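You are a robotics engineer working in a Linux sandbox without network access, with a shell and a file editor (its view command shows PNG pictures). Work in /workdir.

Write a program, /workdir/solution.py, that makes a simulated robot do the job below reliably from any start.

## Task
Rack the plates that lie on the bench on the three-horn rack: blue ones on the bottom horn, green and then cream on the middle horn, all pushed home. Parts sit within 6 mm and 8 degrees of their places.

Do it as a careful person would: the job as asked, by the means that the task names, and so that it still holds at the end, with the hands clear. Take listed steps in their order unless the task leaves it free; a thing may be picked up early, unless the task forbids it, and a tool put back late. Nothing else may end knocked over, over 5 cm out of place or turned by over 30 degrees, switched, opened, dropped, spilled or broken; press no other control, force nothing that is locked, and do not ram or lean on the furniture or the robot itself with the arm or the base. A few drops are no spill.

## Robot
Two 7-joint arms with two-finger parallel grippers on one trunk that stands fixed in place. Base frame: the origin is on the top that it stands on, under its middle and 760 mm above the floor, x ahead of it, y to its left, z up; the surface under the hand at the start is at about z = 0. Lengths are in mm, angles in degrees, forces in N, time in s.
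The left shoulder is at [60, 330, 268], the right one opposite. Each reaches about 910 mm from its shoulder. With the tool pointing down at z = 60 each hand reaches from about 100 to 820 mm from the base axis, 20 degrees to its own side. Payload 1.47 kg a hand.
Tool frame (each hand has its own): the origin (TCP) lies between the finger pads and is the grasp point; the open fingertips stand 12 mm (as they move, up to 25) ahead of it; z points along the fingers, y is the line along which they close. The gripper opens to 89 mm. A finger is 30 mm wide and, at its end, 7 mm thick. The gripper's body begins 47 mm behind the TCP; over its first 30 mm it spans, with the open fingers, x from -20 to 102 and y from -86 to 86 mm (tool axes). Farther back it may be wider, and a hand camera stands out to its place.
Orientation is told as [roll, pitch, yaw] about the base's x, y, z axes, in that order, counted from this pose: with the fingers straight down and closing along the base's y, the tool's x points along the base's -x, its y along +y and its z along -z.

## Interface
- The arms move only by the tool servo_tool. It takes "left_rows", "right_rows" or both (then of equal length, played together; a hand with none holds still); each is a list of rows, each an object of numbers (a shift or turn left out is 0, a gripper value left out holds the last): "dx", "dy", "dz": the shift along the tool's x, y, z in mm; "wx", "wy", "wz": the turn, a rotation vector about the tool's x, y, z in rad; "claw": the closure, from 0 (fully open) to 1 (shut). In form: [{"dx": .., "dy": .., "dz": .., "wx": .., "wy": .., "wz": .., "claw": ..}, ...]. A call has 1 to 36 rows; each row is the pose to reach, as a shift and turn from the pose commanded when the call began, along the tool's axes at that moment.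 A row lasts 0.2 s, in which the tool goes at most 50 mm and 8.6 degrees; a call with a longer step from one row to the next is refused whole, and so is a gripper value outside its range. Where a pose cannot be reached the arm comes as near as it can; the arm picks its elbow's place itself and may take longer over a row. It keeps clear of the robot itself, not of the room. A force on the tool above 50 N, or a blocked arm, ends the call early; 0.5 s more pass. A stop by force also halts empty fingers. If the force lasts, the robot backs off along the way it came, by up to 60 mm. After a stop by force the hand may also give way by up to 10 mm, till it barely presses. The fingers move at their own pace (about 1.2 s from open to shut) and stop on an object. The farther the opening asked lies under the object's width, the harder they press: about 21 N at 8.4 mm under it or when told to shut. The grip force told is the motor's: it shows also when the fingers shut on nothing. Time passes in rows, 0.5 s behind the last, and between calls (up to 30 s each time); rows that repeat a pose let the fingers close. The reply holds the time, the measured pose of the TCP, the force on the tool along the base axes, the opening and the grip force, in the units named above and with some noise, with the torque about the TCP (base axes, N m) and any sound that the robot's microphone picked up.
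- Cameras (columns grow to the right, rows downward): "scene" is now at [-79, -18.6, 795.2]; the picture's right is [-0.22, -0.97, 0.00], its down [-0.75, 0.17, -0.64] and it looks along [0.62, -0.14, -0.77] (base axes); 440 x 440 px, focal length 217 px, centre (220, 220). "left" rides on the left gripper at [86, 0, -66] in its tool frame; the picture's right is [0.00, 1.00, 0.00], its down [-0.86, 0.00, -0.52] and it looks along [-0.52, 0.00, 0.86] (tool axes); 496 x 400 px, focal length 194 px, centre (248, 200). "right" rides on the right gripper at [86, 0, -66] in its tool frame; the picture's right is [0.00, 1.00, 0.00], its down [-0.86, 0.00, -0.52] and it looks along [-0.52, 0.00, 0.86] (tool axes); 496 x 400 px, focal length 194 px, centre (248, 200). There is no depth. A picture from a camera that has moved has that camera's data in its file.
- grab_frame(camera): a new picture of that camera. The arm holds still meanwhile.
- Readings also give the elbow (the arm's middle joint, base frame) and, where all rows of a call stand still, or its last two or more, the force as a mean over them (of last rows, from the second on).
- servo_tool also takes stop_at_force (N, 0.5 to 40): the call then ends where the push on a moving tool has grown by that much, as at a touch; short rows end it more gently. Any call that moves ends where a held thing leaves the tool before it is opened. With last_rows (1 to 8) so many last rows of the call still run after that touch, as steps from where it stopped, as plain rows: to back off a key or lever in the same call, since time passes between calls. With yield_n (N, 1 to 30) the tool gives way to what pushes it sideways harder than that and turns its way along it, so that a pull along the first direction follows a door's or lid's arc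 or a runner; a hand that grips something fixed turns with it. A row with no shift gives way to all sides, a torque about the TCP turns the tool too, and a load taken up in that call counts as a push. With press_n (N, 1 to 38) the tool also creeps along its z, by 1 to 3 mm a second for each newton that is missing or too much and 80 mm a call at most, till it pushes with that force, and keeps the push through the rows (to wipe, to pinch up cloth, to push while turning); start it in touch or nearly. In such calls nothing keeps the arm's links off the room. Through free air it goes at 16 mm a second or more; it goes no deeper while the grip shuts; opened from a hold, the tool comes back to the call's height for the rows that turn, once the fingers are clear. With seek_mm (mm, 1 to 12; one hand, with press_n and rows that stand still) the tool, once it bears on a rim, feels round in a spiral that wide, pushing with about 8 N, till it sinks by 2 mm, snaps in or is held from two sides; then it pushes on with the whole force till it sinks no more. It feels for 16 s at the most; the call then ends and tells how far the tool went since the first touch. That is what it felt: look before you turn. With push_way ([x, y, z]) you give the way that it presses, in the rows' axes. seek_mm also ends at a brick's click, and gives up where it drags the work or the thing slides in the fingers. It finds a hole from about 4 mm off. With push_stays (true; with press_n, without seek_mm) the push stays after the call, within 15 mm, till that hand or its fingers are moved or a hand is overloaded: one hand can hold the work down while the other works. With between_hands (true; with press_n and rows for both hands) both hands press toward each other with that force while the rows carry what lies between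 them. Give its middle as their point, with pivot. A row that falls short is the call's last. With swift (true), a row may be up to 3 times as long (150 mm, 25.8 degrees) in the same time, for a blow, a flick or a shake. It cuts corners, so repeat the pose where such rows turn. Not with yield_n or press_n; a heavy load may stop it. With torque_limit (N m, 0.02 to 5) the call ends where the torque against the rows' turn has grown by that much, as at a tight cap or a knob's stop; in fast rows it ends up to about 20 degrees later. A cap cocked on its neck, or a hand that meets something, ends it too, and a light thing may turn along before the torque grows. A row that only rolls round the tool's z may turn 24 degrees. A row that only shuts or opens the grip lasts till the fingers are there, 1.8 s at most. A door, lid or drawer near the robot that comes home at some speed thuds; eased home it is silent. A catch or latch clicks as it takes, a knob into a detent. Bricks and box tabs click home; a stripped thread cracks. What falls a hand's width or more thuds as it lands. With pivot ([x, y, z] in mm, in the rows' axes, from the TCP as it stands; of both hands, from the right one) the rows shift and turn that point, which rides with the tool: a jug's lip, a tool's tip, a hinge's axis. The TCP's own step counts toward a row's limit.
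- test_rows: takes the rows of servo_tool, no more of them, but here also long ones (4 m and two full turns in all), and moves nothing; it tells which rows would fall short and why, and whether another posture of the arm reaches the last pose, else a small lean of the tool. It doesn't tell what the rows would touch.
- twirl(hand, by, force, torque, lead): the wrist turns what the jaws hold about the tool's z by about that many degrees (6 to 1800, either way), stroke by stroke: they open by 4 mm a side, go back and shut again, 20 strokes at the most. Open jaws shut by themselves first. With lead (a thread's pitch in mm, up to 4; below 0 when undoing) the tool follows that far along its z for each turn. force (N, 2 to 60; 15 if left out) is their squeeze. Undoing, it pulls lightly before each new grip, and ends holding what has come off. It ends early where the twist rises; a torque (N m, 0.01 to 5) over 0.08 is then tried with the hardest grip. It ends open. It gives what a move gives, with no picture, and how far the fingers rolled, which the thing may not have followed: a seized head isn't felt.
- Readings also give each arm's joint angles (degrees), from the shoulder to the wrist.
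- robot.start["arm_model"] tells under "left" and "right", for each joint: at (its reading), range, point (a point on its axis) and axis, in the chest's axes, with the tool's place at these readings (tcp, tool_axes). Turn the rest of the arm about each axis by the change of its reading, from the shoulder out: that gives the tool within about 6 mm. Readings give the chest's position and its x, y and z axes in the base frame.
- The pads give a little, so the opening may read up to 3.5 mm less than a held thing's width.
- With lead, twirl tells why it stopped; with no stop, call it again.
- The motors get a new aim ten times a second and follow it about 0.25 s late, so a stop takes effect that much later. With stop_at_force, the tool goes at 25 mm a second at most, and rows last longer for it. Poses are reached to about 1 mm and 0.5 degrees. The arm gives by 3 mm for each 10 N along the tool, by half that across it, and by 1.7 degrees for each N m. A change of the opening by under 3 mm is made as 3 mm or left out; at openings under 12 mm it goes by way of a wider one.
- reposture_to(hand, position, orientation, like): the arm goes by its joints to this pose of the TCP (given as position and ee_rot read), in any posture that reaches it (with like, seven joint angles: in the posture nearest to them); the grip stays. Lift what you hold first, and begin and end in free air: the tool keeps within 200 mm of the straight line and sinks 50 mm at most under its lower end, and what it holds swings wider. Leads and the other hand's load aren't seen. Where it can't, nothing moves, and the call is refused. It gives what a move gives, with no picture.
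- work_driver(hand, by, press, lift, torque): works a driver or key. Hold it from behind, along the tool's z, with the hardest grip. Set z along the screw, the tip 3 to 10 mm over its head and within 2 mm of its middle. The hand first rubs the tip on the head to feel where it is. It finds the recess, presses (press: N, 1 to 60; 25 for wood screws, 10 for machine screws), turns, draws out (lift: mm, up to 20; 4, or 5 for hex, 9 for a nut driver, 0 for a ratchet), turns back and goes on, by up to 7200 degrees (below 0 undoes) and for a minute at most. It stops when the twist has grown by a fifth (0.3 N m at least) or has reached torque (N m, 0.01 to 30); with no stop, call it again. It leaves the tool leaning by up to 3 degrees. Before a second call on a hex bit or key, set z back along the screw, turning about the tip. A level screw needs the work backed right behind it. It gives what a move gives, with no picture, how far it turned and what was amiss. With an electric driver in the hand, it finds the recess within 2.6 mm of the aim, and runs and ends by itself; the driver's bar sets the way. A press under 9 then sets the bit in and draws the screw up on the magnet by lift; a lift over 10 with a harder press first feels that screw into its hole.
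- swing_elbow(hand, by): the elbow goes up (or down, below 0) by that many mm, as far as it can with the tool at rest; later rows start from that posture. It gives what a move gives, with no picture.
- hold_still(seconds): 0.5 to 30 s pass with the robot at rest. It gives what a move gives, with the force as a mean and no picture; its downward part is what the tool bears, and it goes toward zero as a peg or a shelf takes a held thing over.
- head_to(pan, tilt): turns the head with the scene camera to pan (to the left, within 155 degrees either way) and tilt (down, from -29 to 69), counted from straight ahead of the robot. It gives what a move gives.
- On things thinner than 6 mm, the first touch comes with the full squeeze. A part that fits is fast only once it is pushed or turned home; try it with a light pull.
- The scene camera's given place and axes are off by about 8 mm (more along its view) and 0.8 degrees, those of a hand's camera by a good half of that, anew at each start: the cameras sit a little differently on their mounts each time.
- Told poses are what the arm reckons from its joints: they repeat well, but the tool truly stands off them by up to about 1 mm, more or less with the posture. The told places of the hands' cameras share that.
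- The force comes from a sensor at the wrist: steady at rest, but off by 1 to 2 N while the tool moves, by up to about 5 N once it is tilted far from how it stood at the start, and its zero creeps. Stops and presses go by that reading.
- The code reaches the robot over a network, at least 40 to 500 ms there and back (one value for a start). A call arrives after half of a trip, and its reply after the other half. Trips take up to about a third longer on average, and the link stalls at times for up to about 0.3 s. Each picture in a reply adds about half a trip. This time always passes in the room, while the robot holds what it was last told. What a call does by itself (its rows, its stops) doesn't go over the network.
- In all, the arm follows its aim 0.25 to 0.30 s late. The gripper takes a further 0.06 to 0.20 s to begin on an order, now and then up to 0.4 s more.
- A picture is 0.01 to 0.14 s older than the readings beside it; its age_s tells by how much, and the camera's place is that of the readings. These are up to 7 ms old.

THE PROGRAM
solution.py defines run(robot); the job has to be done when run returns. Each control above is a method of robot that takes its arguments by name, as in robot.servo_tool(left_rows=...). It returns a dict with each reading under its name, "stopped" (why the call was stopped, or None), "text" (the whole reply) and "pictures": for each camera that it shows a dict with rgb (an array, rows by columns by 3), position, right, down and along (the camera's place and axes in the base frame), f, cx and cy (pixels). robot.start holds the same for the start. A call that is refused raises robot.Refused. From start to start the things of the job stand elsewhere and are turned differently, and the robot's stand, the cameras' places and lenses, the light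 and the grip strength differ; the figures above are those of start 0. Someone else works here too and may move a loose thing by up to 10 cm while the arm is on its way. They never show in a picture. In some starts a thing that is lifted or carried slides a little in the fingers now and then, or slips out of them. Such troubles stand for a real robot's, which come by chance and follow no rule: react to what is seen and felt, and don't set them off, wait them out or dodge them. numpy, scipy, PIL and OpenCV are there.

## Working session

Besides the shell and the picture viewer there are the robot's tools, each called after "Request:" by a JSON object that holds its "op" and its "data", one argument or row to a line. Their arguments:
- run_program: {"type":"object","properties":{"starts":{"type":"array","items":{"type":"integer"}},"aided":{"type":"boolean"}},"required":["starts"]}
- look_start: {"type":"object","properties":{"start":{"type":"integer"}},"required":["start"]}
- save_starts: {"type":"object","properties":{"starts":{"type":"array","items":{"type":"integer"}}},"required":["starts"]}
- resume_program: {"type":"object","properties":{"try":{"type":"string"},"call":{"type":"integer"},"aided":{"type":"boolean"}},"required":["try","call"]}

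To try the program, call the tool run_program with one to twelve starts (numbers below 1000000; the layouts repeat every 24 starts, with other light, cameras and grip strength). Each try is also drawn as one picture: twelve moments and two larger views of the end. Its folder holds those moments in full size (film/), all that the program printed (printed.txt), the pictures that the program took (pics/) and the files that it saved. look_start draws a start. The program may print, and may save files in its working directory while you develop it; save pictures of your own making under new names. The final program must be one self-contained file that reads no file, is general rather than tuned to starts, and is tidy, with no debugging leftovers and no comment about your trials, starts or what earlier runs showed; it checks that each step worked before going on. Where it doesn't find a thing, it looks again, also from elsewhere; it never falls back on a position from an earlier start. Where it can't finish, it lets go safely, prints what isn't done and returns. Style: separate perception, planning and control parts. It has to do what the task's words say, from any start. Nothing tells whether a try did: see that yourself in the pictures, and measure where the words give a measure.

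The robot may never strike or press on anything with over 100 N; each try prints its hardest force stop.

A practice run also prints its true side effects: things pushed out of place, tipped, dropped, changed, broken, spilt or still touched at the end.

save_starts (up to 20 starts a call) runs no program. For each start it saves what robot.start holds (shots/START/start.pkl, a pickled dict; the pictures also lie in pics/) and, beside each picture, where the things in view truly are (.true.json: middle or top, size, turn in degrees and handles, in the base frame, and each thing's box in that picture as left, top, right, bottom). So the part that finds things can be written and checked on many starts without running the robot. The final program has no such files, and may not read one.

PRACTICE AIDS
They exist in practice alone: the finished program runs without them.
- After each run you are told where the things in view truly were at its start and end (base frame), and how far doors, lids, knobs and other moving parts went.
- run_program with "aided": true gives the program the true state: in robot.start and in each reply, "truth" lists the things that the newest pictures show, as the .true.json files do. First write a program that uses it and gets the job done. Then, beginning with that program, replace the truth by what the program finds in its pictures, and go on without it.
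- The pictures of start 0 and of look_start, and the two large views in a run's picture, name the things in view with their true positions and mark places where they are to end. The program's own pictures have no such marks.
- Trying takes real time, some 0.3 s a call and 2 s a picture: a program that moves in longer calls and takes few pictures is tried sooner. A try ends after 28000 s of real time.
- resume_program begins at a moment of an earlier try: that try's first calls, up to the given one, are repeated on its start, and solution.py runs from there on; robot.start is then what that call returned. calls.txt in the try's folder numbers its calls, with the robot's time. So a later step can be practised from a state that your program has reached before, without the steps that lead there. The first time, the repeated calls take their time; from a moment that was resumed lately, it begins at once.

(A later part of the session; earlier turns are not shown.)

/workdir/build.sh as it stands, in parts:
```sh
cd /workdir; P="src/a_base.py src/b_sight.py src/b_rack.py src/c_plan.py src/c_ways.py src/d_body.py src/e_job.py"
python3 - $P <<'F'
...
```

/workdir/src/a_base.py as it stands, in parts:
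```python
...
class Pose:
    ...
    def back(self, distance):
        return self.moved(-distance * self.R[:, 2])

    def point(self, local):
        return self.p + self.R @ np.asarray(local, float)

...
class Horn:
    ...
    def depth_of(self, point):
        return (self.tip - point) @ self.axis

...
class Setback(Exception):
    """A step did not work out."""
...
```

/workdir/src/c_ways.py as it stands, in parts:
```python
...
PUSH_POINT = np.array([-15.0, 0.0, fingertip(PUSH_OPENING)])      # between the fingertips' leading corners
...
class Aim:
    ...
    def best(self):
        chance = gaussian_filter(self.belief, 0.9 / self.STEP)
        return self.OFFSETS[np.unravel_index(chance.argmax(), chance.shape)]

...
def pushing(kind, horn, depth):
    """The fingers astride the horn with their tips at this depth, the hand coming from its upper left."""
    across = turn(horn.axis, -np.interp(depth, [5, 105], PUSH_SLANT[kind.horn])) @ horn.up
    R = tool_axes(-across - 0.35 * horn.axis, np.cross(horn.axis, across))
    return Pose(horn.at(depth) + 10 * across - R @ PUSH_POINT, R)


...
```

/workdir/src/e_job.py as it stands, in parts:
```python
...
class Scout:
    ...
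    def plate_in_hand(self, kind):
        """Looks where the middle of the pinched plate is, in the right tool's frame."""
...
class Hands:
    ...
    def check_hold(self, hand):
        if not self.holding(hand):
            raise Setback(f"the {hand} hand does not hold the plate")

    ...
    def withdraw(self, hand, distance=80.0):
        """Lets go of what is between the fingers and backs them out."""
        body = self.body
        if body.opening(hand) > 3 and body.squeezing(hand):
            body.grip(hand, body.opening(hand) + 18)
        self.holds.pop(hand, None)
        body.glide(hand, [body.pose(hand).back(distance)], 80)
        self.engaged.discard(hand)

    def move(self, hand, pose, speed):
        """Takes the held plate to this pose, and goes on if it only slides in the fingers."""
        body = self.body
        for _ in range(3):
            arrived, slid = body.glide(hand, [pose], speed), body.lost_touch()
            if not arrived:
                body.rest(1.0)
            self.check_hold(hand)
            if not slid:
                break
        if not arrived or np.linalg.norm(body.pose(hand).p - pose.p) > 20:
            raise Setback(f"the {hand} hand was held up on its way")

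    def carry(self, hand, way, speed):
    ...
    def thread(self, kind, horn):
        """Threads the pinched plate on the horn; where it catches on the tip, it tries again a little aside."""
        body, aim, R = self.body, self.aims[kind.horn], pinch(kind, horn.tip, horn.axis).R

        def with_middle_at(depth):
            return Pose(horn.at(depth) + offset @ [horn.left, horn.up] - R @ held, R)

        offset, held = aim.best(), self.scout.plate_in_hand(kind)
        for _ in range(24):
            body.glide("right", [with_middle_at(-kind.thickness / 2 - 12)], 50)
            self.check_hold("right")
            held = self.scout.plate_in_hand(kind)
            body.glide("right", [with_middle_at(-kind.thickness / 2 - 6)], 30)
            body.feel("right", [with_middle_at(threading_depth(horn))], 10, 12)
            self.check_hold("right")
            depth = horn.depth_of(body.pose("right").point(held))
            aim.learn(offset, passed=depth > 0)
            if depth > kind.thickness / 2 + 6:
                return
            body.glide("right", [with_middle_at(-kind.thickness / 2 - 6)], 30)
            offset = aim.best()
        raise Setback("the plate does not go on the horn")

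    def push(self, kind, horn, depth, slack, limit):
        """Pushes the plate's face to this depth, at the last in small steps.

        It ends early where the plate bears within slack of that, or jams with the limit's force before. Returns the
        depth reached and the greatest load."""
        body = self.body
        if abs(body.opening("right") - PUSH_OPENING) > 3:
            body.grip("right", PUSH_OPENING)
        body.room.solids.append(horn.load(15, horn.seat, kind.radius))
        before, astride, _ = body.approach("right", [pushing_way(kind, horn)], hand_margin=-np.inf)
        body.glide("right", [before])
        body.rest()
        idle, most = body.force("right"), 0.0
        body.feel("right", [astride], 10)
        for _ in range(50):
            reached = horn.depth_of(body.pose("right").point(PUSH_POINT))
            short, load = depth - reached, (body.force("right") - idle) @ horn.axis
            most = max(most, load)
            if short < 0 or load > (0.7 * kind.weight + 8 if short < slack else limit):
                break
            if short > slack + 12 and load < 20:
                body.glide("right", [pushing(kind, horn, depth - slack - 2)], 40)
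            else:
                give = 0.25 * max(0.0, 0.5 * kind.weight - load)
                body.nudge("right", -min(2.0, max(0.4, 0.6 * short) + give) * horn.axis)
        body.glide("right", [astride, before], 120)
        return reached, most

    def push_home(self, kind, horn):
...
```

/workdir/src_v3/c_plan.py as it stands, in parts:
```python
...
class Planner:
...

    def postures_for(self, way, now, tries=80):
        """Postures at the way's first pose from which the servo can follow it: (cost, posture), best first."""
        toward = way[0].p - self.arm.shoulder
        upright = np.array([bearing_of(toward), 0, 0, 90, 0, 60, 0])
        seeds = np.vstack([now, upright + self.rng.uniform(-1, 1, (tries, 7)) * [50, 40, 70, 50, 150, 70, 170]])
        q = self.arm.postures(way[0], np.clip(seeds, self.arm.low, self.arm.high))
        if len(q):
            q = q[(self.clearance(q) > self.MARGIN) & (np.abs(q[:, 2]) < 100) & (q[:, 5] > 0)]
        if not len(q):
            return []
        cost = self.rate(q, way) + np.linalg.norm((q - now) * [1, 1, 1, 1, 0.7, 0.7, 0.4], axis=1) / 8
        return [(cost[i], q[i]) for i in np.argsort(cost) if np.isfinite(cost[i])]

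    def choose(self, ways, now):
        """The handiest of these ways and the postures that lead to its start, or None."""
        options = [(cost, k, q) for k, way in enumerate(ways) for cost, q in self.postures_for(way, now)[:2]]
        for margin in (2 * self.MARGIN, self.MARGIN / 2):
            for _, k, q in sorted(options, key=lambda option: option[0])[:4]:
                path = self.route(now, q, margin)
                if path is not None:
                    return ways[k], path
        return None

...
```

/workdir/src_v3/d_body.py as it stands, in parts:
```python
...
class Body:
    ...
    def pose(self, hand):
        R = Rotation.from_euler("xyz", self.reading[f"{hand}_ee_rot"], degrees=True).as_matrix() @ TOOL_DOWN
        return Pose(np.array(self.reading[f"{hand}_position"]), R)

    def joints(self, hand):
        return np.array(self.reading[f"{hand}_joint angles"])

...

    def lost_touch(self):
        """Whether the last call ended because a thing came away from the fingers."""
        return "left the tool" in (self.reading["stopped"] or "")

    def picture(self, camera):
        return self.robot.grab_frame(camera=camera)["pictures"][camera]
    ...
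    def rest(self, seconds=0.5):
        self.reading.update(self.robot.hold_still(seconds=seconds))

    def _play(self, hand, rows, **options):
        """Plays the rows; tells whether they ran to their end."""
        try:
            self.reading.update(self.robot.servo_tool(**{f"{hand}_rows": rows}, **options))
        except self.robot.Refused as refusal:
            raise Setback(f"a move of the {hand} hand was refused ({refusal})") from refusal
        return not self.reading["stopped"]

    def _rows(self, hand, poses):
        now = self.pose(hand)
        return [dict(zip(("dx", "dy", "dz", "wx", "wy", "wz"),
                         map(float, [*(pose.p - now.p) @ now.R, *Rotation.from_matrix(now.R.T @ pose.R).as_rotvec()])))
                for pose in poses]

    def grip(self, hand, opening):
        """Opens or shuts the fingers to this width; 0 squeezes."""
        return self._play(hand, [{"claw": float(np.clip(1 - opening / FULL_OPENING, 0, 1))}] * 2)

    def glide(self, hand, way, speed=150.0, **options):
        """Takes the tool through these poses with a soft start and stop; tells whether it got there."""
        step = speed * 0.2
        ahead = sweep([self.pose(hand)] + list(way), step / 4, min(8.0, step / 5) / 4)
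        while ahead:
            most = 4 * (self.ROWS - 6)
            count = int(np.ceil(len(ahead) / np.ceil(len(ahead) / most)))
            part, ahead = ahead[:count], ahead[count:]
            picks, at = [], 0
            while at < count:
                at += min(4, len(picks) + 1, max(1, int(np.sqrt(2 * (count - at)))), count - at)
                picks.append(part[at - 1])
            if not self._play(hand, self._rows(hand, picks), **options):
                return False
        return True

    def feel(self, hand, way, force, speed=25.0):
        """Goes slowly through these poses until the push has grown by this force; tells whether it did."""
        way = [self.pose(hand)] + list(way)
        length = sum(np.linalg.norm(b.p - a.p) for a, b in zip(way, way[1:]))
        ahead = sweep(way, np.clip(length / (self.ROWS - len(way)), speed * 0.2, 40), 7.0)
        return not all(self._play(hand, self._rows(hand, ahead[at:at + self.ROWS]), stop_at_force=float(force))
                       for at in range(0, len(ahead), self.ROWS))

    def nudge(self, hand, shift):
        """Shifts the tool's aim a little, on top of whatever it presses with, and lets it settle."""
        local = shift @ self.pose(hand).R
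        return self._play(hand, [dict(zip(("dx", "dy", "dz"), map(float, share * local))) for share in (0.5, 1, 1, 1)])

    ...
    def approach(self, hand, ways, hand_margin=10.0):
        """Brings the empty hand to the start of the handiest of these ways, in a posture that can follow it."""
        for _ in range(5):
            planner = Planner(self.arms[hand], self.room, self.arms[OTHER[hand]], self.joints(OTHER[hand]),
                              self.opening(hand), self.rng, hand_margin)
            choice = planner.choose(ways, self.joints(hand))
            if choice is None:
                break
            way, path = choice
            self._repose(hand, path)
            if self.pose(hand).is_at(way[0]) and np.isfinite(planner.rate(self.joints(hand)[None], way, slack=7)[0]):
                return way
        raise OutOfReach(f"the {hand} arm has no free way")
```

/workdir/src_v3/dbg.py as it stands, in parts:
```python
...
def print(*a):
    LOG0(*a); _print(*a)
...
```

```bash
cd /workdir; python3 ana.py 042_start1002 | cut -c1-250; python3 ana.py 042_start1006 | cut -c1-230 | awk 'NR<22 || NR%40==0'; n=$(grep -n "cannot look" runs/042_start1018/calls.log | cut -d: -f1); sed -n "$((n-14)),$((n+12))p" runs/042_start1018/calls.log | cut -c1-200
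```

```text
== runs/042_start1002
  rack ['[ 381.  -607.7    0. ] -0.56 ', '[ 375.4 -602.7    0. ] -0.61 ', '[ 376.7 -600.4    0. ] 0.33 ']
  held 46 mean [ 0.4 -0.3 -0.8] max [1.8 1.7 8.4]
  hover 24 max [2.2 3.4 0. ]
  push ['b 121.0>111.7/25.8', 'b 91.9>92.3/16.4', 'g 151.0>141.9/15.4', 'g 126.1>126.4/7.5', 'g 110.7>111.5/7.5', 'g 95.2>95.5/6.9', 'c 82.3>82.7/4.4', 'c 69.3>69.3/3.9', 'c 56.4>56.6/4.7', 'c 43.4>44./7.1']
   @@ FAULT ('horn', 'blue') 2
   Starting over: the right hand does not hold the plate.
   Starting over: the plate does not go on the horn.
   @@ FAULT ('horn', 'cream') 2
        ! ['heard: thud']
   Starting over: the right hand does not hold the plate.
   Racked 2 blue, 4 green, 4 cream.
   Not done: 1 of the blue plates not racked.
  aims +---------------------++-+++++++++
  faces ['blue 1.3', 'green -0.2', 'cream -2.6']
== runs/042_start1006
  rack ['[ 383.  -604.6    0. ] 0.52 ', '[ 377.3 -600.1    0. ] -0.41 ', '[ 379.  -599.7    0. ] 0.42 ']
  held 22 mean [ 0.5 -0.5 -0. ] max [1.3 2.  1.1]
  hover 19 max [1.8 3.3 0. ]
  push ['b 121.0>113.3/25.6', 'b 93.5>49.2/3.6', 'b 93.5>53./2.7', 'b 93.5>54.6/2.6', 'b 109.8>55./6.3', 'g 151.0>143.7/16.3', 'g 128.0>128.3/7.6', 'g 112.5>112.8/7.6', 'g 97.1>97.5/7.9', 'c 84.1>84.2/4.7', 'c 71.2>71.5/4.7', 'c 5
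   @@ FAULT ('horn', 'blue') 2
   Starting over: the right hand does not hold the plate.
     #251 servo13 r t449.0 p[359.1,-580.2,176.8] e[43.9,-7.2,170.3] F[1.5,-0.6,-1.1] T[-0.11,-0.01,0.01] g61.9/0.1 q[-2,-11,-16,145,-57,62,25]  STOP row 11 (right hand): the force on the tool passed its limit at 6
        ! ['stops so far: 1, the hardest at 65 N', 'stopped in row 11 (right hand): the force on the tool passed its limit at 65 N (the readings are from after the stop); the commanded pose is now the measured one']
     #252 servo9 r t450.8 p[357.3,-580.3,179.3] e[42.3,-5.8,171.7] F[1.9,-0.5,-1.0] T[-0.08,-0.02,-0.02] g61.9/0.0 q[-2,-14,-17,146,-57,60,23]  STOP row 7 (right hand): the force on the tool passed its limit at 69
        ! ['stops so far: 2, the hardest at 69 N', 'stopped in row 7 (right hand): the force on the tool passed its limit at 69 N (the readings are from after the stop); the commanded pose is now the measured one']
     #253 servo9 r t452.6 p[356.2,-579.6,179.9] e[41.9,-5.5,172.1] F[0.3,0.6,0.0] T[-0.08,0.05,0.02] g61.9/0.0 q[-3,-14,-17,147,-57,59,23]  STOP row 6 (right hand): the force on the tool passed its limit at 64
        ! ['stops so far: 3, the hardest at 69 N', 'stopped in row 6 (right hand): the force on the tool passed its limit at 64 N (the readings are from after the stop); the commanded pose is now the measured one']
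     #254 servo9 r t454.5 p[354.5,-579.6,180.6] e[41.6,-5.3,172.2] F[-0.1,0.3,-0.4] T[-0.08,0.03,0.04] g61.9/0.0 q[-3,-15,-17,147,-57,59,22]  STOP row 7 (right hand): the force on the tool passed its limit at 69
        ! ['stops so far: 4, the hardest at 69 N', 'stopped in row 7 (right hand): the force on the tool passed its limit at 69 N (the readings are from after the stop); the commanded pose is now the measured one']
     #255 servo9 r t456.4 p[352.6,-579.3,181.2] e[41.3,-5.5,172.4] F[0.0,0.3,-0.6] T[-0.08,0.03,0.04] g61.9/0.0 q[-4,-16,-16,147,-57,59,22]  STOP row 7 (right hand): the force on the tool passed its limit at 61
        ! ['stops so far: 5, the hardest at 69 N', 'stopped in row 7 (right hand): the force on the tool passed its limit at 61 N (the readings are from after the stop); the commanded pose is now the measured one']
     #256 servo8 r t458.3 p[351.6,-579.6,181.9] e[41.0,-5.9,172.1] F[-0.2,0.2,-0.5] T[-0.07,0.0,0.05] g61.9/0.0 q[-4,-16,-16,147,-56,59,21]  STOP row 7 (right hand): the force on the tool passed its limit at 65
        ! ['stops so far: 6, the hardest at 69 N', 'stopped in row 7 (right hand): the force on the tool passed its limit at 65 N (the readings are from after the stop); the commanded pose is now the measured one']
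     #257 servo8 r t460.2 p[350.6,-579.8,182.2] e[41.0,-5.8,172.0] F[0.3,0.3,-0.4] T[-0.09,0.06,0.01] g61.9/0.1 q[-4,-16,-16,147,-56,59,21]  STOP row 7 (right hand): the force on the tool passed its limit at 62
        ! ['stops so far: 7, the hardest at 69 N', 'stopped in row 7 (right hand): the force on the tool passed its limit at 62 N (the readings are from after the stop); the commanded pose is now the measured one']
     #267 servo8 r t478.8 p[349.5,-580.5,182.5] e[40.7,-6.1,171.6] F[2.4,-0.2,-1.7] T[0.0,0.04,0.09] g61.6/0.0 q[-6,-16,-14,147,-55,59,20]  STOP row 7 (right hand): the force on the tool passed its limit at 61
     #287 servo8 r t516.5 p[348.2,-581.0,184.2] e[40.7,-6.5,171.3] F[1.5,0.1,-0.9] T[-0.08,0.01,0.0] g61.9/0.0 q[-10,-15,-11,147,-54,59,20]  STOP row 7 (right hand): the force on the tool passed its limit at 58
        ! ['stops so far: 54, the hardest at 70 N', 'stopped in row 6 (right hand): the force on the tool passed its limit at 68 N (the readings are from after the stop); the commanded pose is now the measured one']
        ! ['stops so far: 74, the hardest at 70 N', 'stopped in row 7 (right hand): the force on the tool passed its limit at 61 N (the readings are from after the stop); the commanded pose is now the measured one']
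        ! ['stops so far: 94, the hardest at 70 N', 'stopped in row 7 (right hand): the force on the tool passed its limit at 62 N (the readings are from after the stop); the commanded pose is now the measured one']
     #372 servo7 r t675.7 p[343.7,-581.6,179.8] e[40.5,-6.7,171.3] F[1.5,0.3,-1.2] T[-0.08,0.06,0.06] g61.6/0.0 q[-8,-16,-13,148,-55,59,20]  STOP row 7 (right hand): the force on the tool passed its limit at 60
     #392 servo7 r t714.0 p[342.7,-580.7,182.3] e[40.4,-6.8,171.3] F[2.5,0.3,-1.9] T[-0.09,0.12,0.06] g61.6/0.0 q[-11,-16,-10,148,-54,59,19]  STOP row 7 (right hand): the force on the tool passed its limit at 63
        ! ['stops so far: 150, the hardest at 70 N']
     #457 servo9 r t816.0 p[342.2,-581.8,178.4] e[39.2,-5.4,173.0] F[2.9,-0.4,-1.3] T[-0.04,0.1,0.07] g61.6/0.0 q[-8,-18,-15,149,-55,56,19]  STOP row 6 (right hand): the force on the tool passed its limit at 67
     #477 servo9 r t850.9 p[341.3,-583.6,182.6] e[38.5,-4.8,173.8] F[6.2,-0.7,-3.0] T[-0.07,-0.05,0.04] g61.6/0.0 q[-11,-19,-12,150,-54,55,17]  STOP row 6 (right hand): the force on the tool passed its limit at 69
     #497 servo9 r t885.9 p[340.7,-586.2,184.0] e[39.0,-4.7,173.7] F[6.5,-1.3,-3.5] T[-0.11,-0.04,0.04] g61.6/0.0 q[-14,-19,-10,150,-54,54,16]  STOP row 6 (right hand): the force on the tool passed its limit at 63
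        ! ['stops so far: 200, the hardest at 72 N']
        ! ['stops so far: 200, the hardest at 72 N']
        ! ['stops so far: 200, the hardest at 72 N']
        ! ['stops so far: 200, the hardest at 72 N']
        ! ['stops so far: 200, the hardest at 72 N']
        ! ['stops so far: 200, the hardest at 72 N']
        ! ['stops so far: 200, the hardest at 72 N']
        ! ['stops so far: 200, the hardest at 72 N']
        ! ['stops so far: 200, the hardest at 72 N']
        ! ['stops so far: 200, the hardest at 72 N']
        ! ['stops so far: 200, the hardest at 72 N']
        ! ['stops so far: 200, the hardest at 72 N']
        ! ['stops so far: 200, the hardest at 72 N']
  #72 repos r t106.0 p[579.7,-350.9,370.1] e[-25.8,-12.9,92.8] F[0.4,-1.0,-0.3] T[0.13,0.06,0.09] g88.8/0.1 q[-23,-10,14,113,24,55,71]  
  #73 repos r t107.6 p[552.3,-399.1,441.8] e[-26.9,8.2,115.6] F[0.5,-1.0,-0.1] T[0.15,0.11,0.08] g88.8/0.1 q[-54,-19,34,107,26,66,37]  
  #74 repos r t109.2 p[531.5,-417.6,456.8] e[-12.9,19.5,146.9] F[0.7,-1.0,-0.1] T[0.15,0.14,0.07] g88.8/0.1 q[-78,-26,48,101,31,77,-1]  
  #75 repos r t110.8 p[530.0,-439.8,420.1] e[-0.2,12.9,180.0] F[0.3,-0.7,0.2] T[0.11,0.07,0.04] g88.8/0.0 q[-105,-32,64,95,38,89,-39]  
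  #76 hold_ r t112.0 p[529.7,-440.0,420.1] e[-0.2,12.9,179.8] F[0.6,-0.4,-0.1] T[0.07,0.11,0.02] g88.8/0.0 q[-105,-32,64,95,38,89,-39]  
  #77 grab_frame {'camera': 'right'}
  #78 repos r t116.1 p[464.4,-441.0,499.0] e[12.4,-2.3,-148.3] F[0.1,-0.1,0.0] T[0.03,0.03,0.01] g88.8/0.1 q[-66,-15,45,84,1,98,-53]  
  #79 repos r t117.6 p[473.6,-497.8,524.2] e[13.9,-27.6,-127.9] F[-0.1,0.4,0.4] T[-0.01,-0.02,0.02] g88.8/0.0 q[-43,1,39,72,-33,108,-69]  
  #80 repos r t119.3 p[543.6,-475.4,557.1] e[9.9,-59.9,-111.6] F[0.2,-0.5,0.5] T[0.12,0.02,-0.01] g88.8/0.0 q[-1,17,16,61,-67,116,-84]  
  REFUSED reposture_to it found no way there; nothing moved
  REFUSED reposture_to it found no way there; nothing moved
  REFUSED reposture_to it found no way there; nothing moved
  REFUSED reposture_to it found no way there; nothing moved
  REFUSED reposture_to it found no way there; nothing moved
Trying again: the right hand cannot look at the rack.
  #81 head_to {}
  #82 grab_frame {'camera': 'scene'}
  #83 head_to {}
  #84 grab_frame {'camera': 'scene'}
@@ find 2 [ 439.  -605.1    0. ]
  #85 repos l t125.8 p[510.0,230.2,419.8] e[0.0,12.8,179.9] F[-1.1,-0.3,-0.3] T[0.04,-0.17,0.02] g88.8/0.2 q[18,-12,-3,102,-4,78,15]  
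  #86 servo34 r t142.4 p[430.1,-230.5,269.3] e[9.7,-60.3,-111.5] F[0.4,-0.2,0.7] T[0.12,0.04,-0.02] g88.8/0.1 q[15,16,27,104,-41,114,-28] {'stop_at_force': 6.0} 
  #87 head_to {}
  #88 grab_frame {'camera': 'scene'}
  #89 head_to {}
  #90 grab_frame {'camera': 'scene'}
@@ find 2 [ 438.9 -603.7    0. ]
```

View /workdir/runs/042_start1006/film.png

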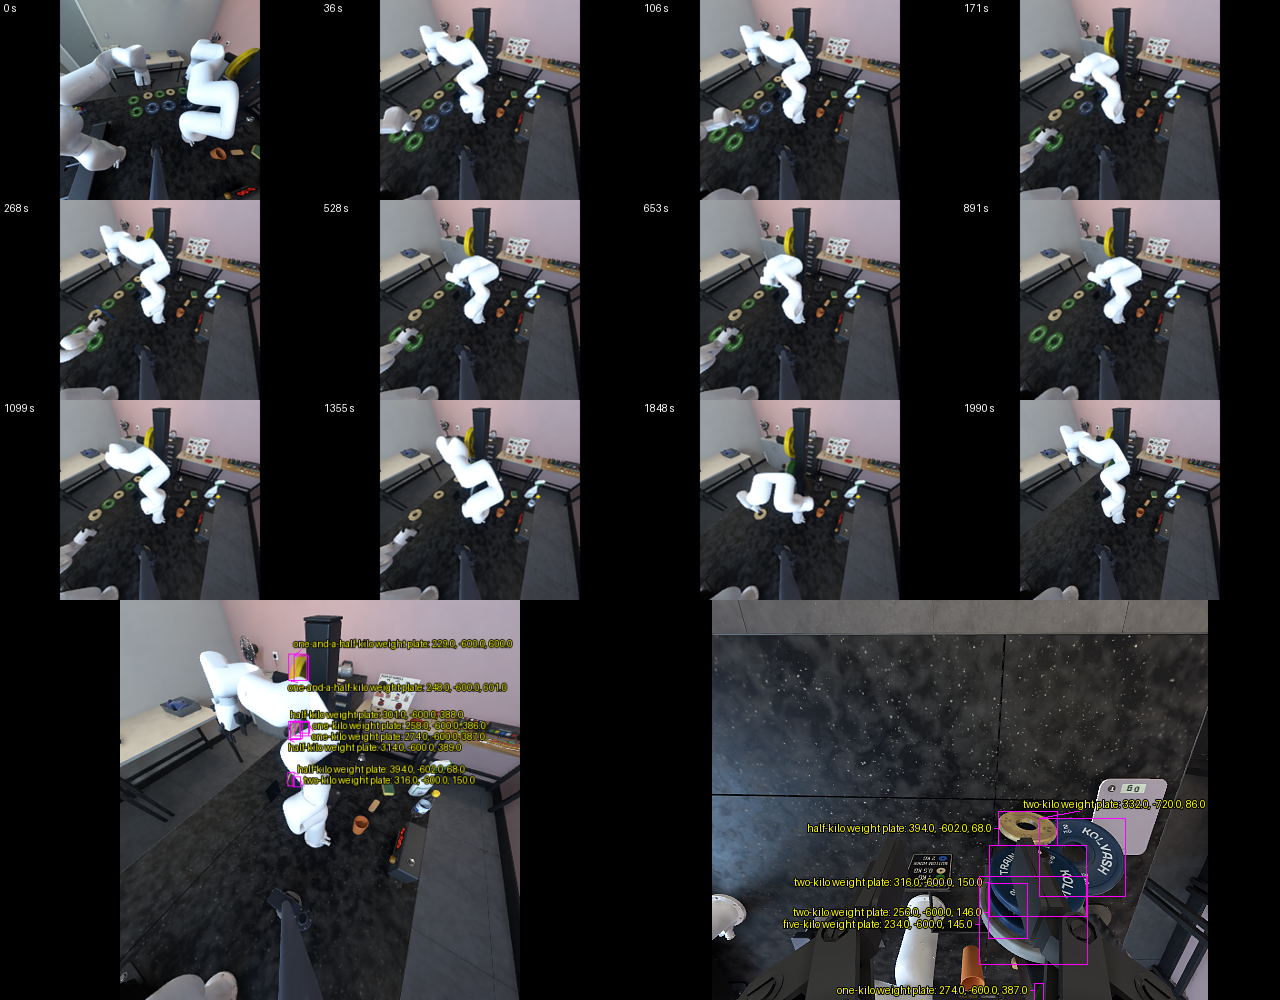

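```bash
cd /workdir && grep -c REFUSED runs/0{3[0-9],4[0-9]}*/calls.log | grep -v ':0' ; python3 - <<'E'
import glob,re,numpy as np
for d in sorted(glob.glob('runs/0[2-4]*')):
    try: L=open(d+'/calls.log').read().split('\n')
    except: continue
    seqs=[];cur=[]
    for l in L:
        if l.startswith('@@ held'):
            try: cur.append(round(float(re.search(r'\[(.*)\]',l).group(1).split()[2])))
            except: pass
            k=l.split()[2][0]
        elif l.startswith('@@ survey') and cur: seqs.append((k,cur));cur=[]
    big=[(k,[a for i,a in enumerate(c) if i==0 or abs(a-c[i-1])>1]) for k,c in seqs if min(c)<-5]
    if big: print(d[5:],big,'lost',sum('left the tool' in l and l.startswith('     !') for l in L))
E
```

```text
runs/042_start1018/calls.log:5
030_start105 [('g', [-9]), ('g', [-10])] lost 0
031_start110 [('b', [-6]), ('b', [-5]), ('b', [0, -6]), ('g', [-7])] lost 0
031_start111 [('b', [-7]), ('g', [-8])] lost 0
031_start112 [('b', [-5])] lost 3
031_start113 [('c', [-7])] lost 0
031_start98 [('g', [-12])] lost 0
031_start99 [('g', [-13]), ('g', [-8])] lost 0
037_start104 [('c', [-10]), ('c', [-6])] lost 0
037_start121 [('g', [-12]), ('c', [-10])] lost 0
037_start123 [('g', [-8]), ('c', [-8])] lost 0
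037_start125 [('g', [-3, -8])] lost 0
037_start126 [('g', [-6]), ('c', [-8])] lost 0
038_start1002 [('g', [-6]), ('c', [-7])] lost 0
041_start1008 [('b', [-6]), ('b', [-12])] lost 0
041_start1011 [('g', [-6])] lost 0
042_start1002 [('b', [-6]), ('g', [-8])] lost 0
042_start1008 [('b', [-6]), ('b', [-6, -8]), ('c', [1, -6])] lost 0
```

```bash
cd /workdir && python3 - <<'E'
def sub(f,a,b):
    s=open(f).read(); assert s.count(a)==1,(f,a,s.count(a)); open(f,'w').write(s.replace(a,b))
B,J,P='src/d_body.py','src/e_job.py','src/c_plan.py'
sub(B,'''    def lost_touch(self):
        """Whether the last call ended because a thing came away from the fingers."""
        return "left the tool" in (self.reading["stopped"] or "")

''','')
sub(B,'''    def glide(self, hand, way, speed=150.0, **options):
        """Takes the tool through these poses with a soft start and stop; tells whether it got there."""
''','''    def glide(self, hand, way, speed=150.0):
        """Takes the tool through these poses with a soft start and stop.

        Tells whether it got there, which it does not where a thing comes away from the fingers."""
''')
sub(B,'''            if not self._play(hand, self._rows(hand, picks), **options):
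                return False
''','''            if not self._play(hand, self._rows(hand, picks)):
                if "left the tool" in self.reading["stopped"]:
                    return False
                raise Setback(f"the {hand} hand ran into something")
''')
sub(B,'''        """Shifts the tool's aim a little, on top of whatever it presses with, and lets it settle."""''',
'''        """Shifts the tool's aim a little, on top of whatever it presses with; tells whether that went unhindered."""''')
sub(B,'''        return self._play(hand, [{"claw"''','''        self._play(hand, [{"claw"''')
sub(B,'''        for _ in range(5):
            planner''','''        for attempt in range(5):
            planner''')
sub(B,'planner.choose(ways, self.joints(hand))','planner.choose(ways, self.joints(hand), whim=10.0 * attempt)')
sub(P,'''    def postures_for(self, way, now, tries=80):''','''    def postures_for(self, way, now, whim, tries=80):''')
sub(P,'''0.4], axis=1) / 8
''','''0.4], axis=1) / 8
        cost += self.rng.uniform(0, whim, len(q))
''')
sub(P,'''    def choose(self, ways, now):
        """The handiest of these ways and the postures that lead to its start, or None."""
''','''    def choose(self, ways, now, whim):
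        """The handiest of these ways and the postures that lead to its start, or None; whim blurs the costs."""
''')
sub(P,'self.postures_for(way, now)[:2]','self.postures_for(way, now, whim)[:2]')
sub(J,'''        body.glide(hand, [body.pose(hand).back(distance)], 80)
        self.engaged.discard(hand)
''','''        clear = body.pose(hand).back(distance)
        if not any(body.glide(hand, [clear], 80) for _ in range(3)):
            raise Setback(f"the {hand} hand does not come free")
        self.engaged.discard(hand)
''')
sub(J,'''            arrived, slid = body.glide(hand, [pose], speed), body.lost_touch()
            if not arrived:
                body.rest(1.0)
            self.check_hold(hand)
            if not slid:
                break
        if not arrived or np.linalg.norm(body.pose(hand).p - pose.p) > 20:
            raise Setback(f"the {hand} hand was held up on its way")
''','''            arrived = body.glide(hand, [pose], speed)
            if not arrived:
                body.rest(1.0)
            self.check_hold(hand)
            if arrived and np.linalg.norm(body.pose(hand).p - pose.p) < 20:
                return
        raise Setback(f"the {hand} hand does not get the plate where it is to go")
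''')
sub(J,'''            body.glide("right", [with_middle_at(-kind.thickness / 2 - 12)], 50)
            self.check_hold("right")
            held = self.scout.plate_in_hand(kind)
            body.glide("right", [with_middle_at(-kind.thickness / 2 - 6)], 30)
''','''            self.move("right", with_middle_at(-kind.thickness / 2 - 12), 50)
            held = self.scout.plate_in_hand(kind)
            self.move("right", with_middle_at(-kind.thickness / 2 - 6), 30)
''')
sub(J,'''            body.glide("right", [with_middle_at(-kind.thickness / 2 - 6)], 30)
            offset = aim.best()
''','''            self.move("right", with_middle_at(-kind.thickness / 2 - 6), 30)
            offset = aim.best()
''')
sub(J,'''        for _ in range(50):
            reached = horn.depth_of(body.pose("right").point(PUSH_POINT))
''','''        body.feel("right", [pushing(kind, horn, depth - slack - 2)], 0.7 * kind.weight + 10)
        for _ in range(80):
            reached = horn.depth_of(body.pose("right").point(PUSH_POINT))
''')
sub(J,'''            if short > slack + 12 and load < 20:
                body.glide("right", [pushing(kind, horn, depth - slack - 2)], 40)
            else:
                give = 0.25 * max(0.0, 0.5 * kind.weight - load)
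                body.nudge("right", -min(2.0, max(0.4, 0.6 * short) + give) * horn.axis)
''','''            give = 0.25 * max(0.0, 0.5 * kind.weight - load)
            if not body.nudge("right", -min(2.0, max(0.4, 0.6 * short) + give) * horn.axis):
                most = max(most, limit)
                break
''')
E
sed -n '/    def push(self/,/    # ---- back/p' src/e_job.py; sh build.sh x_dev x_fault
```

```text
    def push(self, kind, horn, depth, slack, limit):
        """Pushes the plate's face to this depth, at the last in small steps.

        It ends early where the plate bears within slack of that, or jams with the limit's force before. Returns the
        depth reached and the greatest load."""
        body = self.body
        if abs(body.opening("right") - PUSH_OPENING) > 3:
            body.grip("right", PUSH_OPENING)
        body.room.solids.append(horn.load(15, horn.seat, kind.radius))
        before, astride, _ = body.approach("right", [pushing_way(kind, horn)], hand_margin=-np.inf)
        body.glide("right", [before])
        body.rest()
        idle, most = body.force("right"), 0.0
        body.feel("right", [astride], 10)
        body.feel("right", [pushing(kind, horn, depth - slack - 2)], 0.7 * kind.weight + 10)
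        for _ in range(80):
            reached = horn.depth_of(body.pose("right").point(PUSH_POINT))
            short, load = depth - reached, (body.force("right") - idle) @ horn.axis
            most = max(most, load)
            if short < 0 or load > (0.7 * kind.weight + 8 if short < slack else limit):
                break
            give = 0.25 * max(0.0, 0.5 * kind.weight - load)
            if not body.nudge("right", -min(2.0, max(0.4, 0.6 * short) + give) * horn.axis):
                most = max(most, limit)
                break
        body.glide("right", [astride, before], 120)
        return reached, most

    def push_home(self, kind, horn):
        """Pushes the plate along the horn; tells whether it came home.

        The first plate on a horn goes on until it bears, which tells where the others belong. These are brought to
        within a fraction of a millimetre of the stack, so that the hand does not squeeze it."""
        home = horn.seat - kind.thickness
        aim, slack, tolerance = (home - 0.3 - 0.45 * horn.count, 1.5, 1.5) if horn.count else (home + 8, 14.0, 12.0)
        greatest = 0.0
        for limit in (0.7 * kind.weight + 14, 38, 38):
            reached, load = persist(lambda: self.push(kind, horn, aim, slack, limit))
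            greatest = max(greatest, load)
            if reached > aim - tolerance:
                break
        if greatest < 0.25 * kind.weight:
            raise Setback("the plate is not on the horn")
        horn.seat = home if horn.count and reached > aim - tolerance else reached
        horn.count += 1
        self.scout.set_rack(self.scout.rack)
        return reached > aim - tolerance

    # ---- back to the bench
```

Request:
{"op": "run_program", "data": {
  "starts": [1006,1013,1007],
  "aided": true
}}

```text
start 1006: the program ran to its end; ended at 1931 s after 1069 calls; force stops 0; side effects: none; picture: runs/043_start1006/film.png
truly, at the start (base frame, mm): two-kilo weight plate middle [475.0, -40.0, 10.0], turned 90.0 degrees; two-kilo weight plate middle [441.0, -497.0, 10.0], turned 95.0 degrees; two-kilo weight plate middle [465.0, -256.0, 10.0], turned 91.0 degrees; one-kilo weight plate middle [463.0, 158.0, 8.0], turned 94.0 degrees; one-kilo weight plate middle [665.0, 195.0, 8.0], turned 80.0 degrees; one-kilo weight plate middle [696.0, -188.0, 8.0], turned 93.0 degrees; one-kilo weight plate middle [687.0, -560.0, 8.0], turned 91.0 degrees; half-kilo weight plate middle [502.0, -702.0, 6.0], turned 88.0 degrees; half-kilo weight plate middle [711.0, -13.0, 6.0], turned 89.0 degrees; half-kilo weight plate middle [703.0, -360.0, 6.0], turned 95.0 degrees; half-kilo weight plate middle [682.0, -751.0, 6.0], turned 105.0 degrees; one-and-a-half-kilo weight plate middle [248.0, -600.0, 601.0], turned 95.0 degrees; one-and-a-half-kilo weight plate middle [229.0, -600.0, 600.0], turned 92.0 degrees; five-kilo weight plate middle [233.0, -600.0, 145.0], turned 92.0 degrees
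truly, at the end (base frame, mm): two-kilo weight plate middle [256.0, -600.0, 146.0], turned 86.0 degrees; two-kilo weight plate middle [326.0, -600.0, 151.0], turned 96.0 degrees; two-kilo weight plate middle [326.0, -719.0, 85.0], turned 162.0 degrees; one-kilo weight plate middle [259.0, -600.0, 386.0], turned 88.0 degrees; one-kilo weight plate middle [274.0, -600.0, 387.0], turned 90.0 degrees; half-kilo weight plate middle [314.0, -600.0, 389.0], turned 91.0 degrees; half-kilo weight plate middle [301.0, -600.0, 388.0], turned 92.0 degrees; half-kilo weight plate middle [327.0, -600.0, 390.0], turned 91.0 degrees; one-and-a-half-kilo weight plate middle [248.0, -600.0, 601.0], turned 95.0 degrees; one-and-a-half-kilo weight plate middle [229.0, -600.0, 600.0], turned 92.0 degrees; five-kilo weight plate middle [233.0, -600.0, 145.0], turned 91.0 degrees
truly, parts that move: check scale tare button slides from 0 (shut) to 2 (open) mm: -0 at the start, -0 to -0 on the way, -0 at the end
plan 1
Starting over: the right hand does not hold the plate.
Starting over: the right hand does not hold the plate.
Racked 2 blue, 4 green, 4 cream.
Not done: a blue plate is on its horn but not home.
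Not done: the blue plates are not seen to be home.
Not done: 1 of the blue plates not racked.

start 1013: the program ran to its end; ended at 1898 s after 1042 calls; force stops 0; side effects: none; picture: runs/043_start1013/film.png
truly, at the start (base frame, mm): two-kilo weight plate middle [425.0, -40.0, 10.0], turned 90.0 degrees; two-kilo weight plate middle [419.0, -495.0, 10.0], turned 96.0 degrees; two-kilo weight plate middle [419.0, -259.0, 10.0], turned 95.0 degrees; one-kilo weight plate middle [424.0, 181.0, 8.0], turned 106.0 degrees; one-kilo weight plate middle [653.0, 164.0, 8.0], turned 90.0 degrees; one-kilo weight plate middle [637.0, -183.0, 8.0], turned 92.0 degrees; one-kilo weight plate middle [624.0, -550.0, 8.0], turned 92.0 degrees; half-kilo weight plate middle [452.0, -705.0, 6.0], turned 95.0 degrees; half-kilo weight plate middle [648.0, -6.0, 6.0], turned 94.0 degrees; half-kilo weight plate middle [616.0, -361.0, 6.0], turned 92.0 degrees; half-kilo weight plate middle [638.0, -739.0, 6.0], turned 63.0 degrees; one-and-a-half-kilo weight plate middle [198.0, -600.0, 601.0], turned 95.0 degrees; one-and-a-half-kilo weight plate middle [180.0, -600.0, 600.0], turned 92.0 degrees; five-kilo weight plate middle [184.0, -600.0, 145.0], turned 92.0 degrees
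truly, at the end (base frame, mm): two-kilo weight plate middle [206.0, -600.0, 146.0], turned 85.0 degrees; two-kilo weight plate middle [278.0, -600.0, 151.0], turned 97.0 degrees; two-kilo weight plate middle [285.0, -716.0, 80.0], turned 162.0 degrees; half-kilo weight plate middle [371.0, -599.0, 67.0], turned 92.0 degrees; half-kilo weight plate middle [264.0, -600.0, 389.0], turned 91.0 degrees; one-and-a-half-kilo weight plate middle [198.0, -600.0, 601.0], turned 95.0 degrees; one-and-a-half-kilo weight plate middle [180.0, -600.0, 600.0], turned 92.0 degrees
truly, parts that move: check scale tare button slides from 0 (shut) to 2 (open) mm: -0 at the start, -0 to -0 on the way, -0 at the end
plan 1
Starting over: the right hand does not hold the plate.
Starting over: the right hand does not hold the plate.
Racked 2 blue, 4 green, 3 cream.
Not done: a blue plate is on its horn but not home.
Not done: the blue plates are not seen to be home.
Not done: 1 of the blue plates not racked.
Not done: 1 of the cream plates not racked.

start 1007: the program ran to its end; ended at 1915 s after 967 calls; force stops 1, the hardest at 162 N; side effects: none; picture: runs/043_start1007/film.png
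truly, at the start (base frame, mm): two-kilo weight plate middle [474.0, -31.0, 10.0], turned 91.0 degrees; two-kilo weight plate middle [442.0, -507.0, 10.0], turned 89.0 degrees; two-kilo weight plate middle [455.0, -284.0, 10.0], turned 100.0 degrees; one-kilo weight plate middle [480.0, 188.0, 8.0], turned 93.0 degrees; one-kilo weight plate middle [683.0, 168.0, 8.0], turned 83.0 degrees; one-kilo weight plate middle [696.0, -182.0, 8.0], turned 95.0 degrees; one-kilo weight plate middle [706.0, -552.0, 8.0], turned 84.0 degrees; half-kilo weight plate middle [492.0, -698.0, 6.0], turned 98.0 degrees; half-kilo weight plate middle [680.0, -9.0, 6.0], turned 91.0 degrees; half-kilo weight plate middle [658.0, -374.0, 6.0], turned 89.0 degrees; half-kilo weight plate middle [656.0, -740.0, 6.0], turned 91.0 degrees; one-and-a-half-kilo weight plate middle [248.0, -600.0, 601.0], turned 95.0 degrees; one-and-a-half-kilo weight plate middle [229.0, -600.0, 600.0], turned 92.0 degrees; five-kilo weight plate middle [233.0, -600.0, 145.0], turned 92.0 degrees
truly, at the end (base frame, mm): two-kilo weight plate middle [256.0, -600.0, 146.0], turned 87.0 degrees; two-kilo weight plate middle [294.0, -600.0, 148.0], turned 92.0 degrees; two-kilo weight plate middle [275.0, -600.0, 147.0], turned 91.0 degrees; one-kilo weight plate middle [244.0, -600.0, 385.0], turned -81.0 degrees; one-kilo weight plate middle [259.0, -600.0, 386.0], turned 89.0 degrees; one-kilo weight plate middle [274.0, -600.0, 387.0], turned 90.0 degrees; half-kilo weight plate middle [314.0, -600.0, 389.0], turned 93.0 degrees; half-kilo weight plate middle [301.0, -600.0, 388.0], turned 89.0 degrees; half-kilo weight plate middle [327.0, -600.0, 390.0], turned 92.0 degrees; one-and-a-half-kilo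 weight plate middle [248.0, -600.0, 601.0], turned 95.0 degrees; one-and-a-half-kilo weight plate middle [229.0, -600.0, 600.0], turned 92.0 degrees; five-kilo weight plate middle [233.0, -600.0, 145.0], turned 92.0 degrees
truly, parts that move: check scale tare button slides from 0 (shut) to 2 (open) mm: -0 at the start, -0 to -0 on the way, -0 at the end
plan 3
Trying again: the right hand ran into something.
Racked 3 blue, 4 green, 4 cream.
```

```bash
cd /workdir && python3 ana.py 043_start1007 | cut -c1-260 | head -12; n=$(grep -n "passed its limit" runs/043_start1007/calls.log | head -1 | cut -d: -f1); sed -n "$((n-26)),$((n+22))p" runs/043_start1007/calls.log | cut -c1-235
```

```text
== runs/043_start1007
  rack ['[ 383.  -607.5    0. ] -0.33 ', '[ 374.9 -603.3    0. ] -0.78 ', '[ 377.2 -600.3    0. ] 0.33 ']
  held 25 mean [ 0.4 -0.8 -0.4] max [1.1 2.6 2.9]
  hover 18 max [1.3 2.3 0. ]
  push ['b 121.0>112.3/23.1', 'b 92.5>93.1/15.', 'b 73.1>73.9/13.5', 'g 151.0>143.2/15.1', 'g 127.5>127.6/8.2', 'g 112.0>112./16.4', 'g 96.6>96.6/7.8', 'c 83.6>84./4.8', 'c 70.7>70.7/4.9', 'c 57.7>57.9/4.6', 'c 44.8>45.2/4.6']
   @@ FAULT ('upright', 'blue') 2
     #192 servo17 r t367.6 p[335.8,-581.8,174.5] e[43.1,-10.4,168.8] F[-0.8,-0.3,-0.5] T[-0.01,-0.06,0.06] g62.0/0.0 q[-11,-12,-8,146,-54,63,21] {'stop_at_force': 23.72} STOP row 15 (right hand): the force on the tool changed by as m
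     #280 servo13 r t548.9 p[365.2,-579.8,174.1] e[47.5,-9.5,167.9] F[-0.4,-0.5,-0.5] T[0.02,-0.02,0.01] g62.0/0.1 q[-8,-6,-8,142,-56,65,27] {'stop_at_force': 23.72} STOP row 9 (right hand): the force on the tool changed by as much a
   @@ FAULT ('upright', 'green') 1
     #389 servo27 r t753.6 p[281.3,-579.3,402.8] e[58.9,-7.0,164.2] F[-0.9,0.2,0.5] T[0.05,-0.09,0.09] g62.0/0.0 q[-36,-38,18,138,-48,81,-1] {'stop_at_force': 16.86} STOP row 26 (right hand): the force on the tool changed by as much 
     #530 servo9 r t1045.2 p[318.2,-567.6,421.4] e[59.4,-3.6,169.3] F[-0.6,0.0,0.6] T[0.12,-0.09,0.08] g67.2/0.0 q[-35,-37,20,135,-49,78,0]  STOP row 2 (right hand): the force on the tool passed its limit at 16
        ! ['stops so far: 1, the hardest at 162 N', 'stopped in row 2 (right hand): the force on the tool passed its limit at 162 N (the readings are from after the stop); the commanded pose is now the measured one']
  #506 servo5 r t998.7 p[392.7,-595.6,455.4] e[4.3,-45.1,-92.7] F[-1.2,-0.4,-8.9] T[0.21,-0.09,0.12] g14.8/28.6 q[-60,-32,28,121,-24,62,-114]  
  #507 hold_ r t1000.0 p[392.8,-595.6,455.5] e[4.3,-45.1,-92.8] F[-1.1,-0.4,-9.0] T[0.2,-0.09,0.11] g14.8/27.7 q[-60,-32,29,121,-24,62,-114]  
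  #508 grab_frame {'camera': 'right'}
@@ held green slip [ 0.9  0.2 -1.5]
  #509 servo3 r t1002.1 p[387.1,-595.5,455.1] e[4.3,-45.1,-92.8] F[-1.0,-0.8,-9.0] T[0.27,-0.09,0.1] g14.8/27.8 q[-59,-33,28,122,-24,62,-114]  
  #510 servo20 r t1007.0 p[341.0,-595.6,453.2] e[4.1,-44.9,-92.2] F[-1.1,0.0,-8.9] T[0.18,-0.08,0.1] g14.8/28.1 q[-57,-41,22,129,-22,61,-120] {'stop_at_force': 10.0} 
@@ aim [0.0, -1.0] True
  #511 servo2 r t1008.7 p[341.2,-595.3,453.6] e[4.7,-44.7,-92.6] F[-1.3,-0.1,0.8] T[0.11,-0.13,0.12] g32.8/0.0 q[-56,-41,21,129,-22,61,-120]  
  #512 servo8 r t1011.2 p[337.9,-538.2,510.6] e[4.7,-44.7,-92.6] F[-1.0,-0.3,0.6] T[0.1,-0.11,0.07] g32.8/0.1 q[-55,-44,24,119,-19,74,-121]  
  #513 servo6 r t1013.2 p[407.0,-539.2,513.5] e[4.7,-44.6,-92.7] F[-1.4,-0.2,1.0] T[0.13,-0.15,0.12] g32.8/0.0 q[-60,-32,34,109,-21,75,-115]  
  #514 servo2 r t1015.1 p[407.9,-538.7,513.3] e[4.7,-44.6,-92.6] F[-1.6,0.0,0.7] T[0.1,-0.17,0.13] g62.0/0.1 q[-60,-32,34,109,-21,75,-114]  
  #515 repos r t1016.9 p[465.9,-507.6,465.9] e[23.2,-34.9,-118.4] F[-1.4,-0.1,1.1] T[0.14,-0.15,0.12] g62.0/0.0 q[-48,-22,34,108,-26,75,-80]  
  #516 repos r t1018.6 p[521.4,-454.0,409.4] e[32.6,-21.9,-137.0] F[-1.2,0.0,0.8] T[0.11,-0.13,0.09] g62.0/0.0 q[-33,-11,31,107,-33,74,-45]  
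  #517 repos r t1020.5 p[563.7,-376.7,343.7] e[36.2,-9.3,-152.0] F[-1.5,-0.1,1.1] T[0.14,-0.16,0.11] g62.0/0.0 q[-29,-1,39,107,-38,74,-10]  
  #518 repos r t1022.0 p[441.8,-580.0,410.8] e[58.6,-7.2,164.1] F[-1.0,0.1,1.3] T[0.17,-0.15,0.11] g62.0/0.0 q[-37,-4,30,107,-55,93,10]  
  #519 servo1 r t1023.1 p[443.2,-578.1,410.3] e[58.6,-7.2,164.0] F[-1.4,-0.1,1.2] T[0.17,-0.17,0.13] g62.0/0.0 q[-37,-4,30,107,-55,94,10]  
  #520 hold_ r t1024.5 p[443.1,-578.2,410.4] e[58.6,-7.2,164.0] F[-1.2,-0.2,1.0] T[0.15,-0.15,0.11] g62.0/0.2 q[-37,-4,30,107,-55,94,10]  
  #521 servo11 r t1027.5 p[391.5,-579.2,408.5] e[58.6,-7.1,163.6] F[-1.3,0.0,0.8] T[0.12,-0.15,0.12] g62.0/0.1 q[-40,-15,29,118,-51,88,7] {'stop_at_force': 10.0} 
  #522 servo21 r t1032.6 p[292.1,-578.1,405.0] e[58.8,-7.1,164.2] F[4.3,1.9,3.4] T[0.08,-0.08,0.18] g62.4/1.4 q[-37,-36,20,136,-48,82,0] {'stop_at_force': 16.86} 
  #523 servo4 r t1034.3 p[290.4,-578.4,405.2] e[58.8,-7.0,164.3] F[5.0,0.6,3.5] T[0.14,-0.09,0.19] g62.4/0.9 q[-36,-37,19,136,-48,82,0]  
  #524 servo4 r t1035.9 p[288.6,-578.4,405.2] e[58.8,-7.0,164.3] F[4.5,0.7,3.2] T[0.1,-0.11,0.23] g62.4/1.0 q[-36,-37,19,137,-48,82,0]  
  #525 servo4 r t1037.5 p[287.0,-578.1,405.0] e[58.9,-7.0,164.3] F[5.5,0.6,4.5] T[0.07,-0.07,0.21] g62.4/1.5 q[-36,-38,19,137,-48,82,0]  
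  #526 servo4 r t1039.2 p[285.6,-578.3,405.1] e[58.8,-7.2,164.5] F[5.9,0.3,4.5] T[0.07,-0.04,0.2] g62.4/1.2 q[-36,-38,19,137,-48,82,-1]  
  #527 servo4 r t1040.8 p[285.6,-578.3,405.1] e[58.8,-7.2,164.5] F[5.7,0.2,4.6] T[0.09,-0.04,0.21] g62.4/1.5 q[-36,-38,19,137,-48,82,-1]  
  #528 servo4 r t1042.5 p[285.6,-578.3,405.1] e[58.8,-7.2,164.5] F[5.7,0.3,4.5] T[0.08,-0.04,0.2] g62.4/1.5 q[-36,-38,19,137,-48,82,-1]  
  #529 servo4 r t1044.1 p[284.7,-578.0,404.6] e[58.6,-7.0,164.3] F[5.4,1.5,2.9] T[0.12,-0.22,0.12] g62.0/0.7 q[-36,-38,19,137,-48,82,-1]  
  #530 servo9 r t1045.2 p[318.2,-567.6,421.4] e[59.4,-3.6,169.3] F[-0.6,0.0,0.6] T[0.12,-0.09,0.08] g67.2/0.0 q[-35,-37,20,135,-49,78,0]  STOP row 2 (right hand): the force on the tool passed its limit at 16
     ! ['stops so far: 1, the hardest at 162 N', 'stopped in row 2 (right hand): the force on the tool passed its limit at 162 N (the readings are from after the stop); the commanded pose is now the measured one']
Trying again: the right hand ran into something.
  #531 servo2 r t1046.6 p[318.3,-567.9,421.7] e[59.2,-3.6,169.6] F[-1.6,0.1,1.0] T[0.16,-0.17,0.17] g62.0/0.0 q[-35,-37,20,135,-48,78,0]  
     ! ['stops so far: 1, the hardest at 162 N']
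  #532 repos r t1049.2 p[510.7,-575.1,452.8] e[64.2,-8.6,-179.7] F[-1.2,-0.3,1.2] T[0.19,-0.1,0.14] g62.0/0.0 q[-33,-3,29,104,-64,84,0]  
     ! ['stops so far: 1, the hardest at 162 N']
  #533 repos r t1051.2 p[442.7,-578.8,410.2] e[58.4,-7.2,164.1] F[-1.3,-0.2,1.3] T[0.18,-0.17,0.13] g62.0/0.1 q[-34,-4,27,107,-55,94,10]  
     ! ['stops so far: 1, the hardest at 162 N']
  #534 servo1 r t1052.5 p[442.1,-579.0,411.4] e[58.8,-7.2,163.7] F[-1.9,-0.1,1.0] T[0.15,-0.2,0.21] g62.0/0.1 q[-34,-4,27,107,-55,94,10]  
     ! ['stops so far: 1, the hardest at 162 N']
  #535 hold_ r t1053.8 p[442.2,-579.1,411.4] e[58.8,-7.1,163.7] F[-1.6,0.0,1.1] T[0.15,-0.18,0.17] g62.0/0.1 q[-34,-4,27,107,-55,94,10]  
     ! ['stops so far: 1, the hardest at 162 N']
  #536 servo10 r t1056.6 p[392.5,-579.6,408.2] e[58.8,-7.1,163.7] F[-1.4,0.1,1.3] T[0.16,-0.17,0.15] g62.0/0.1 q[-34,-14,24,118,-52,90,8] {'stop_at_force': 10.0} 
     ! ['stops so far: 1, the hardest at 162 N']
  #537 servo21 r t1061.6 p[292.0,-579.4,404.3] e[58.6,-7.2,164.8] F[7.4,-0.7,1.3] T[0.08,-0.18,0.24] g62.4/0.1 q[-31,-36,16,136,-50,83,1] {'stop_at_force': 16.86} 
     ! ['stops so far: 1, the hardest at 162 N']
  #538 servo4 r t1063.3 p[290.5,-578.9,404.3] e[58.6,-7.3,165.0] F[9.1,-1.0,1.5] T[0.13,-0.15,0.3] g62.4/0.8 q[-31,-36,15,136,-50,83,1]  
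     ! ['stops so far: 1, the hardest at 162 N']
  #539 servo4 r t1064.9 p[288.8,-578.6,404.2] e[58.7,-7.2,165.0] F[9.2,-0.5,2.5] T[0.13,-0.09,0.26] g62.4/0.4 q[-31,-36,15,137,-50,83,1]  
     ! ['stops so far: 1, the hardest at 162 N']
  #540 servo4 r t1066.6 p[286.7,-578.6,404.0] e[58.6,-7.2,165.0] F[9.5,-0.4,0.5] T[0.11,-0.14,0.36] g62.4/0.7 q[-31,-37,15,137,-50,83,0]  
     ! ['stops so far: 1, the hardest at 162 N']
```

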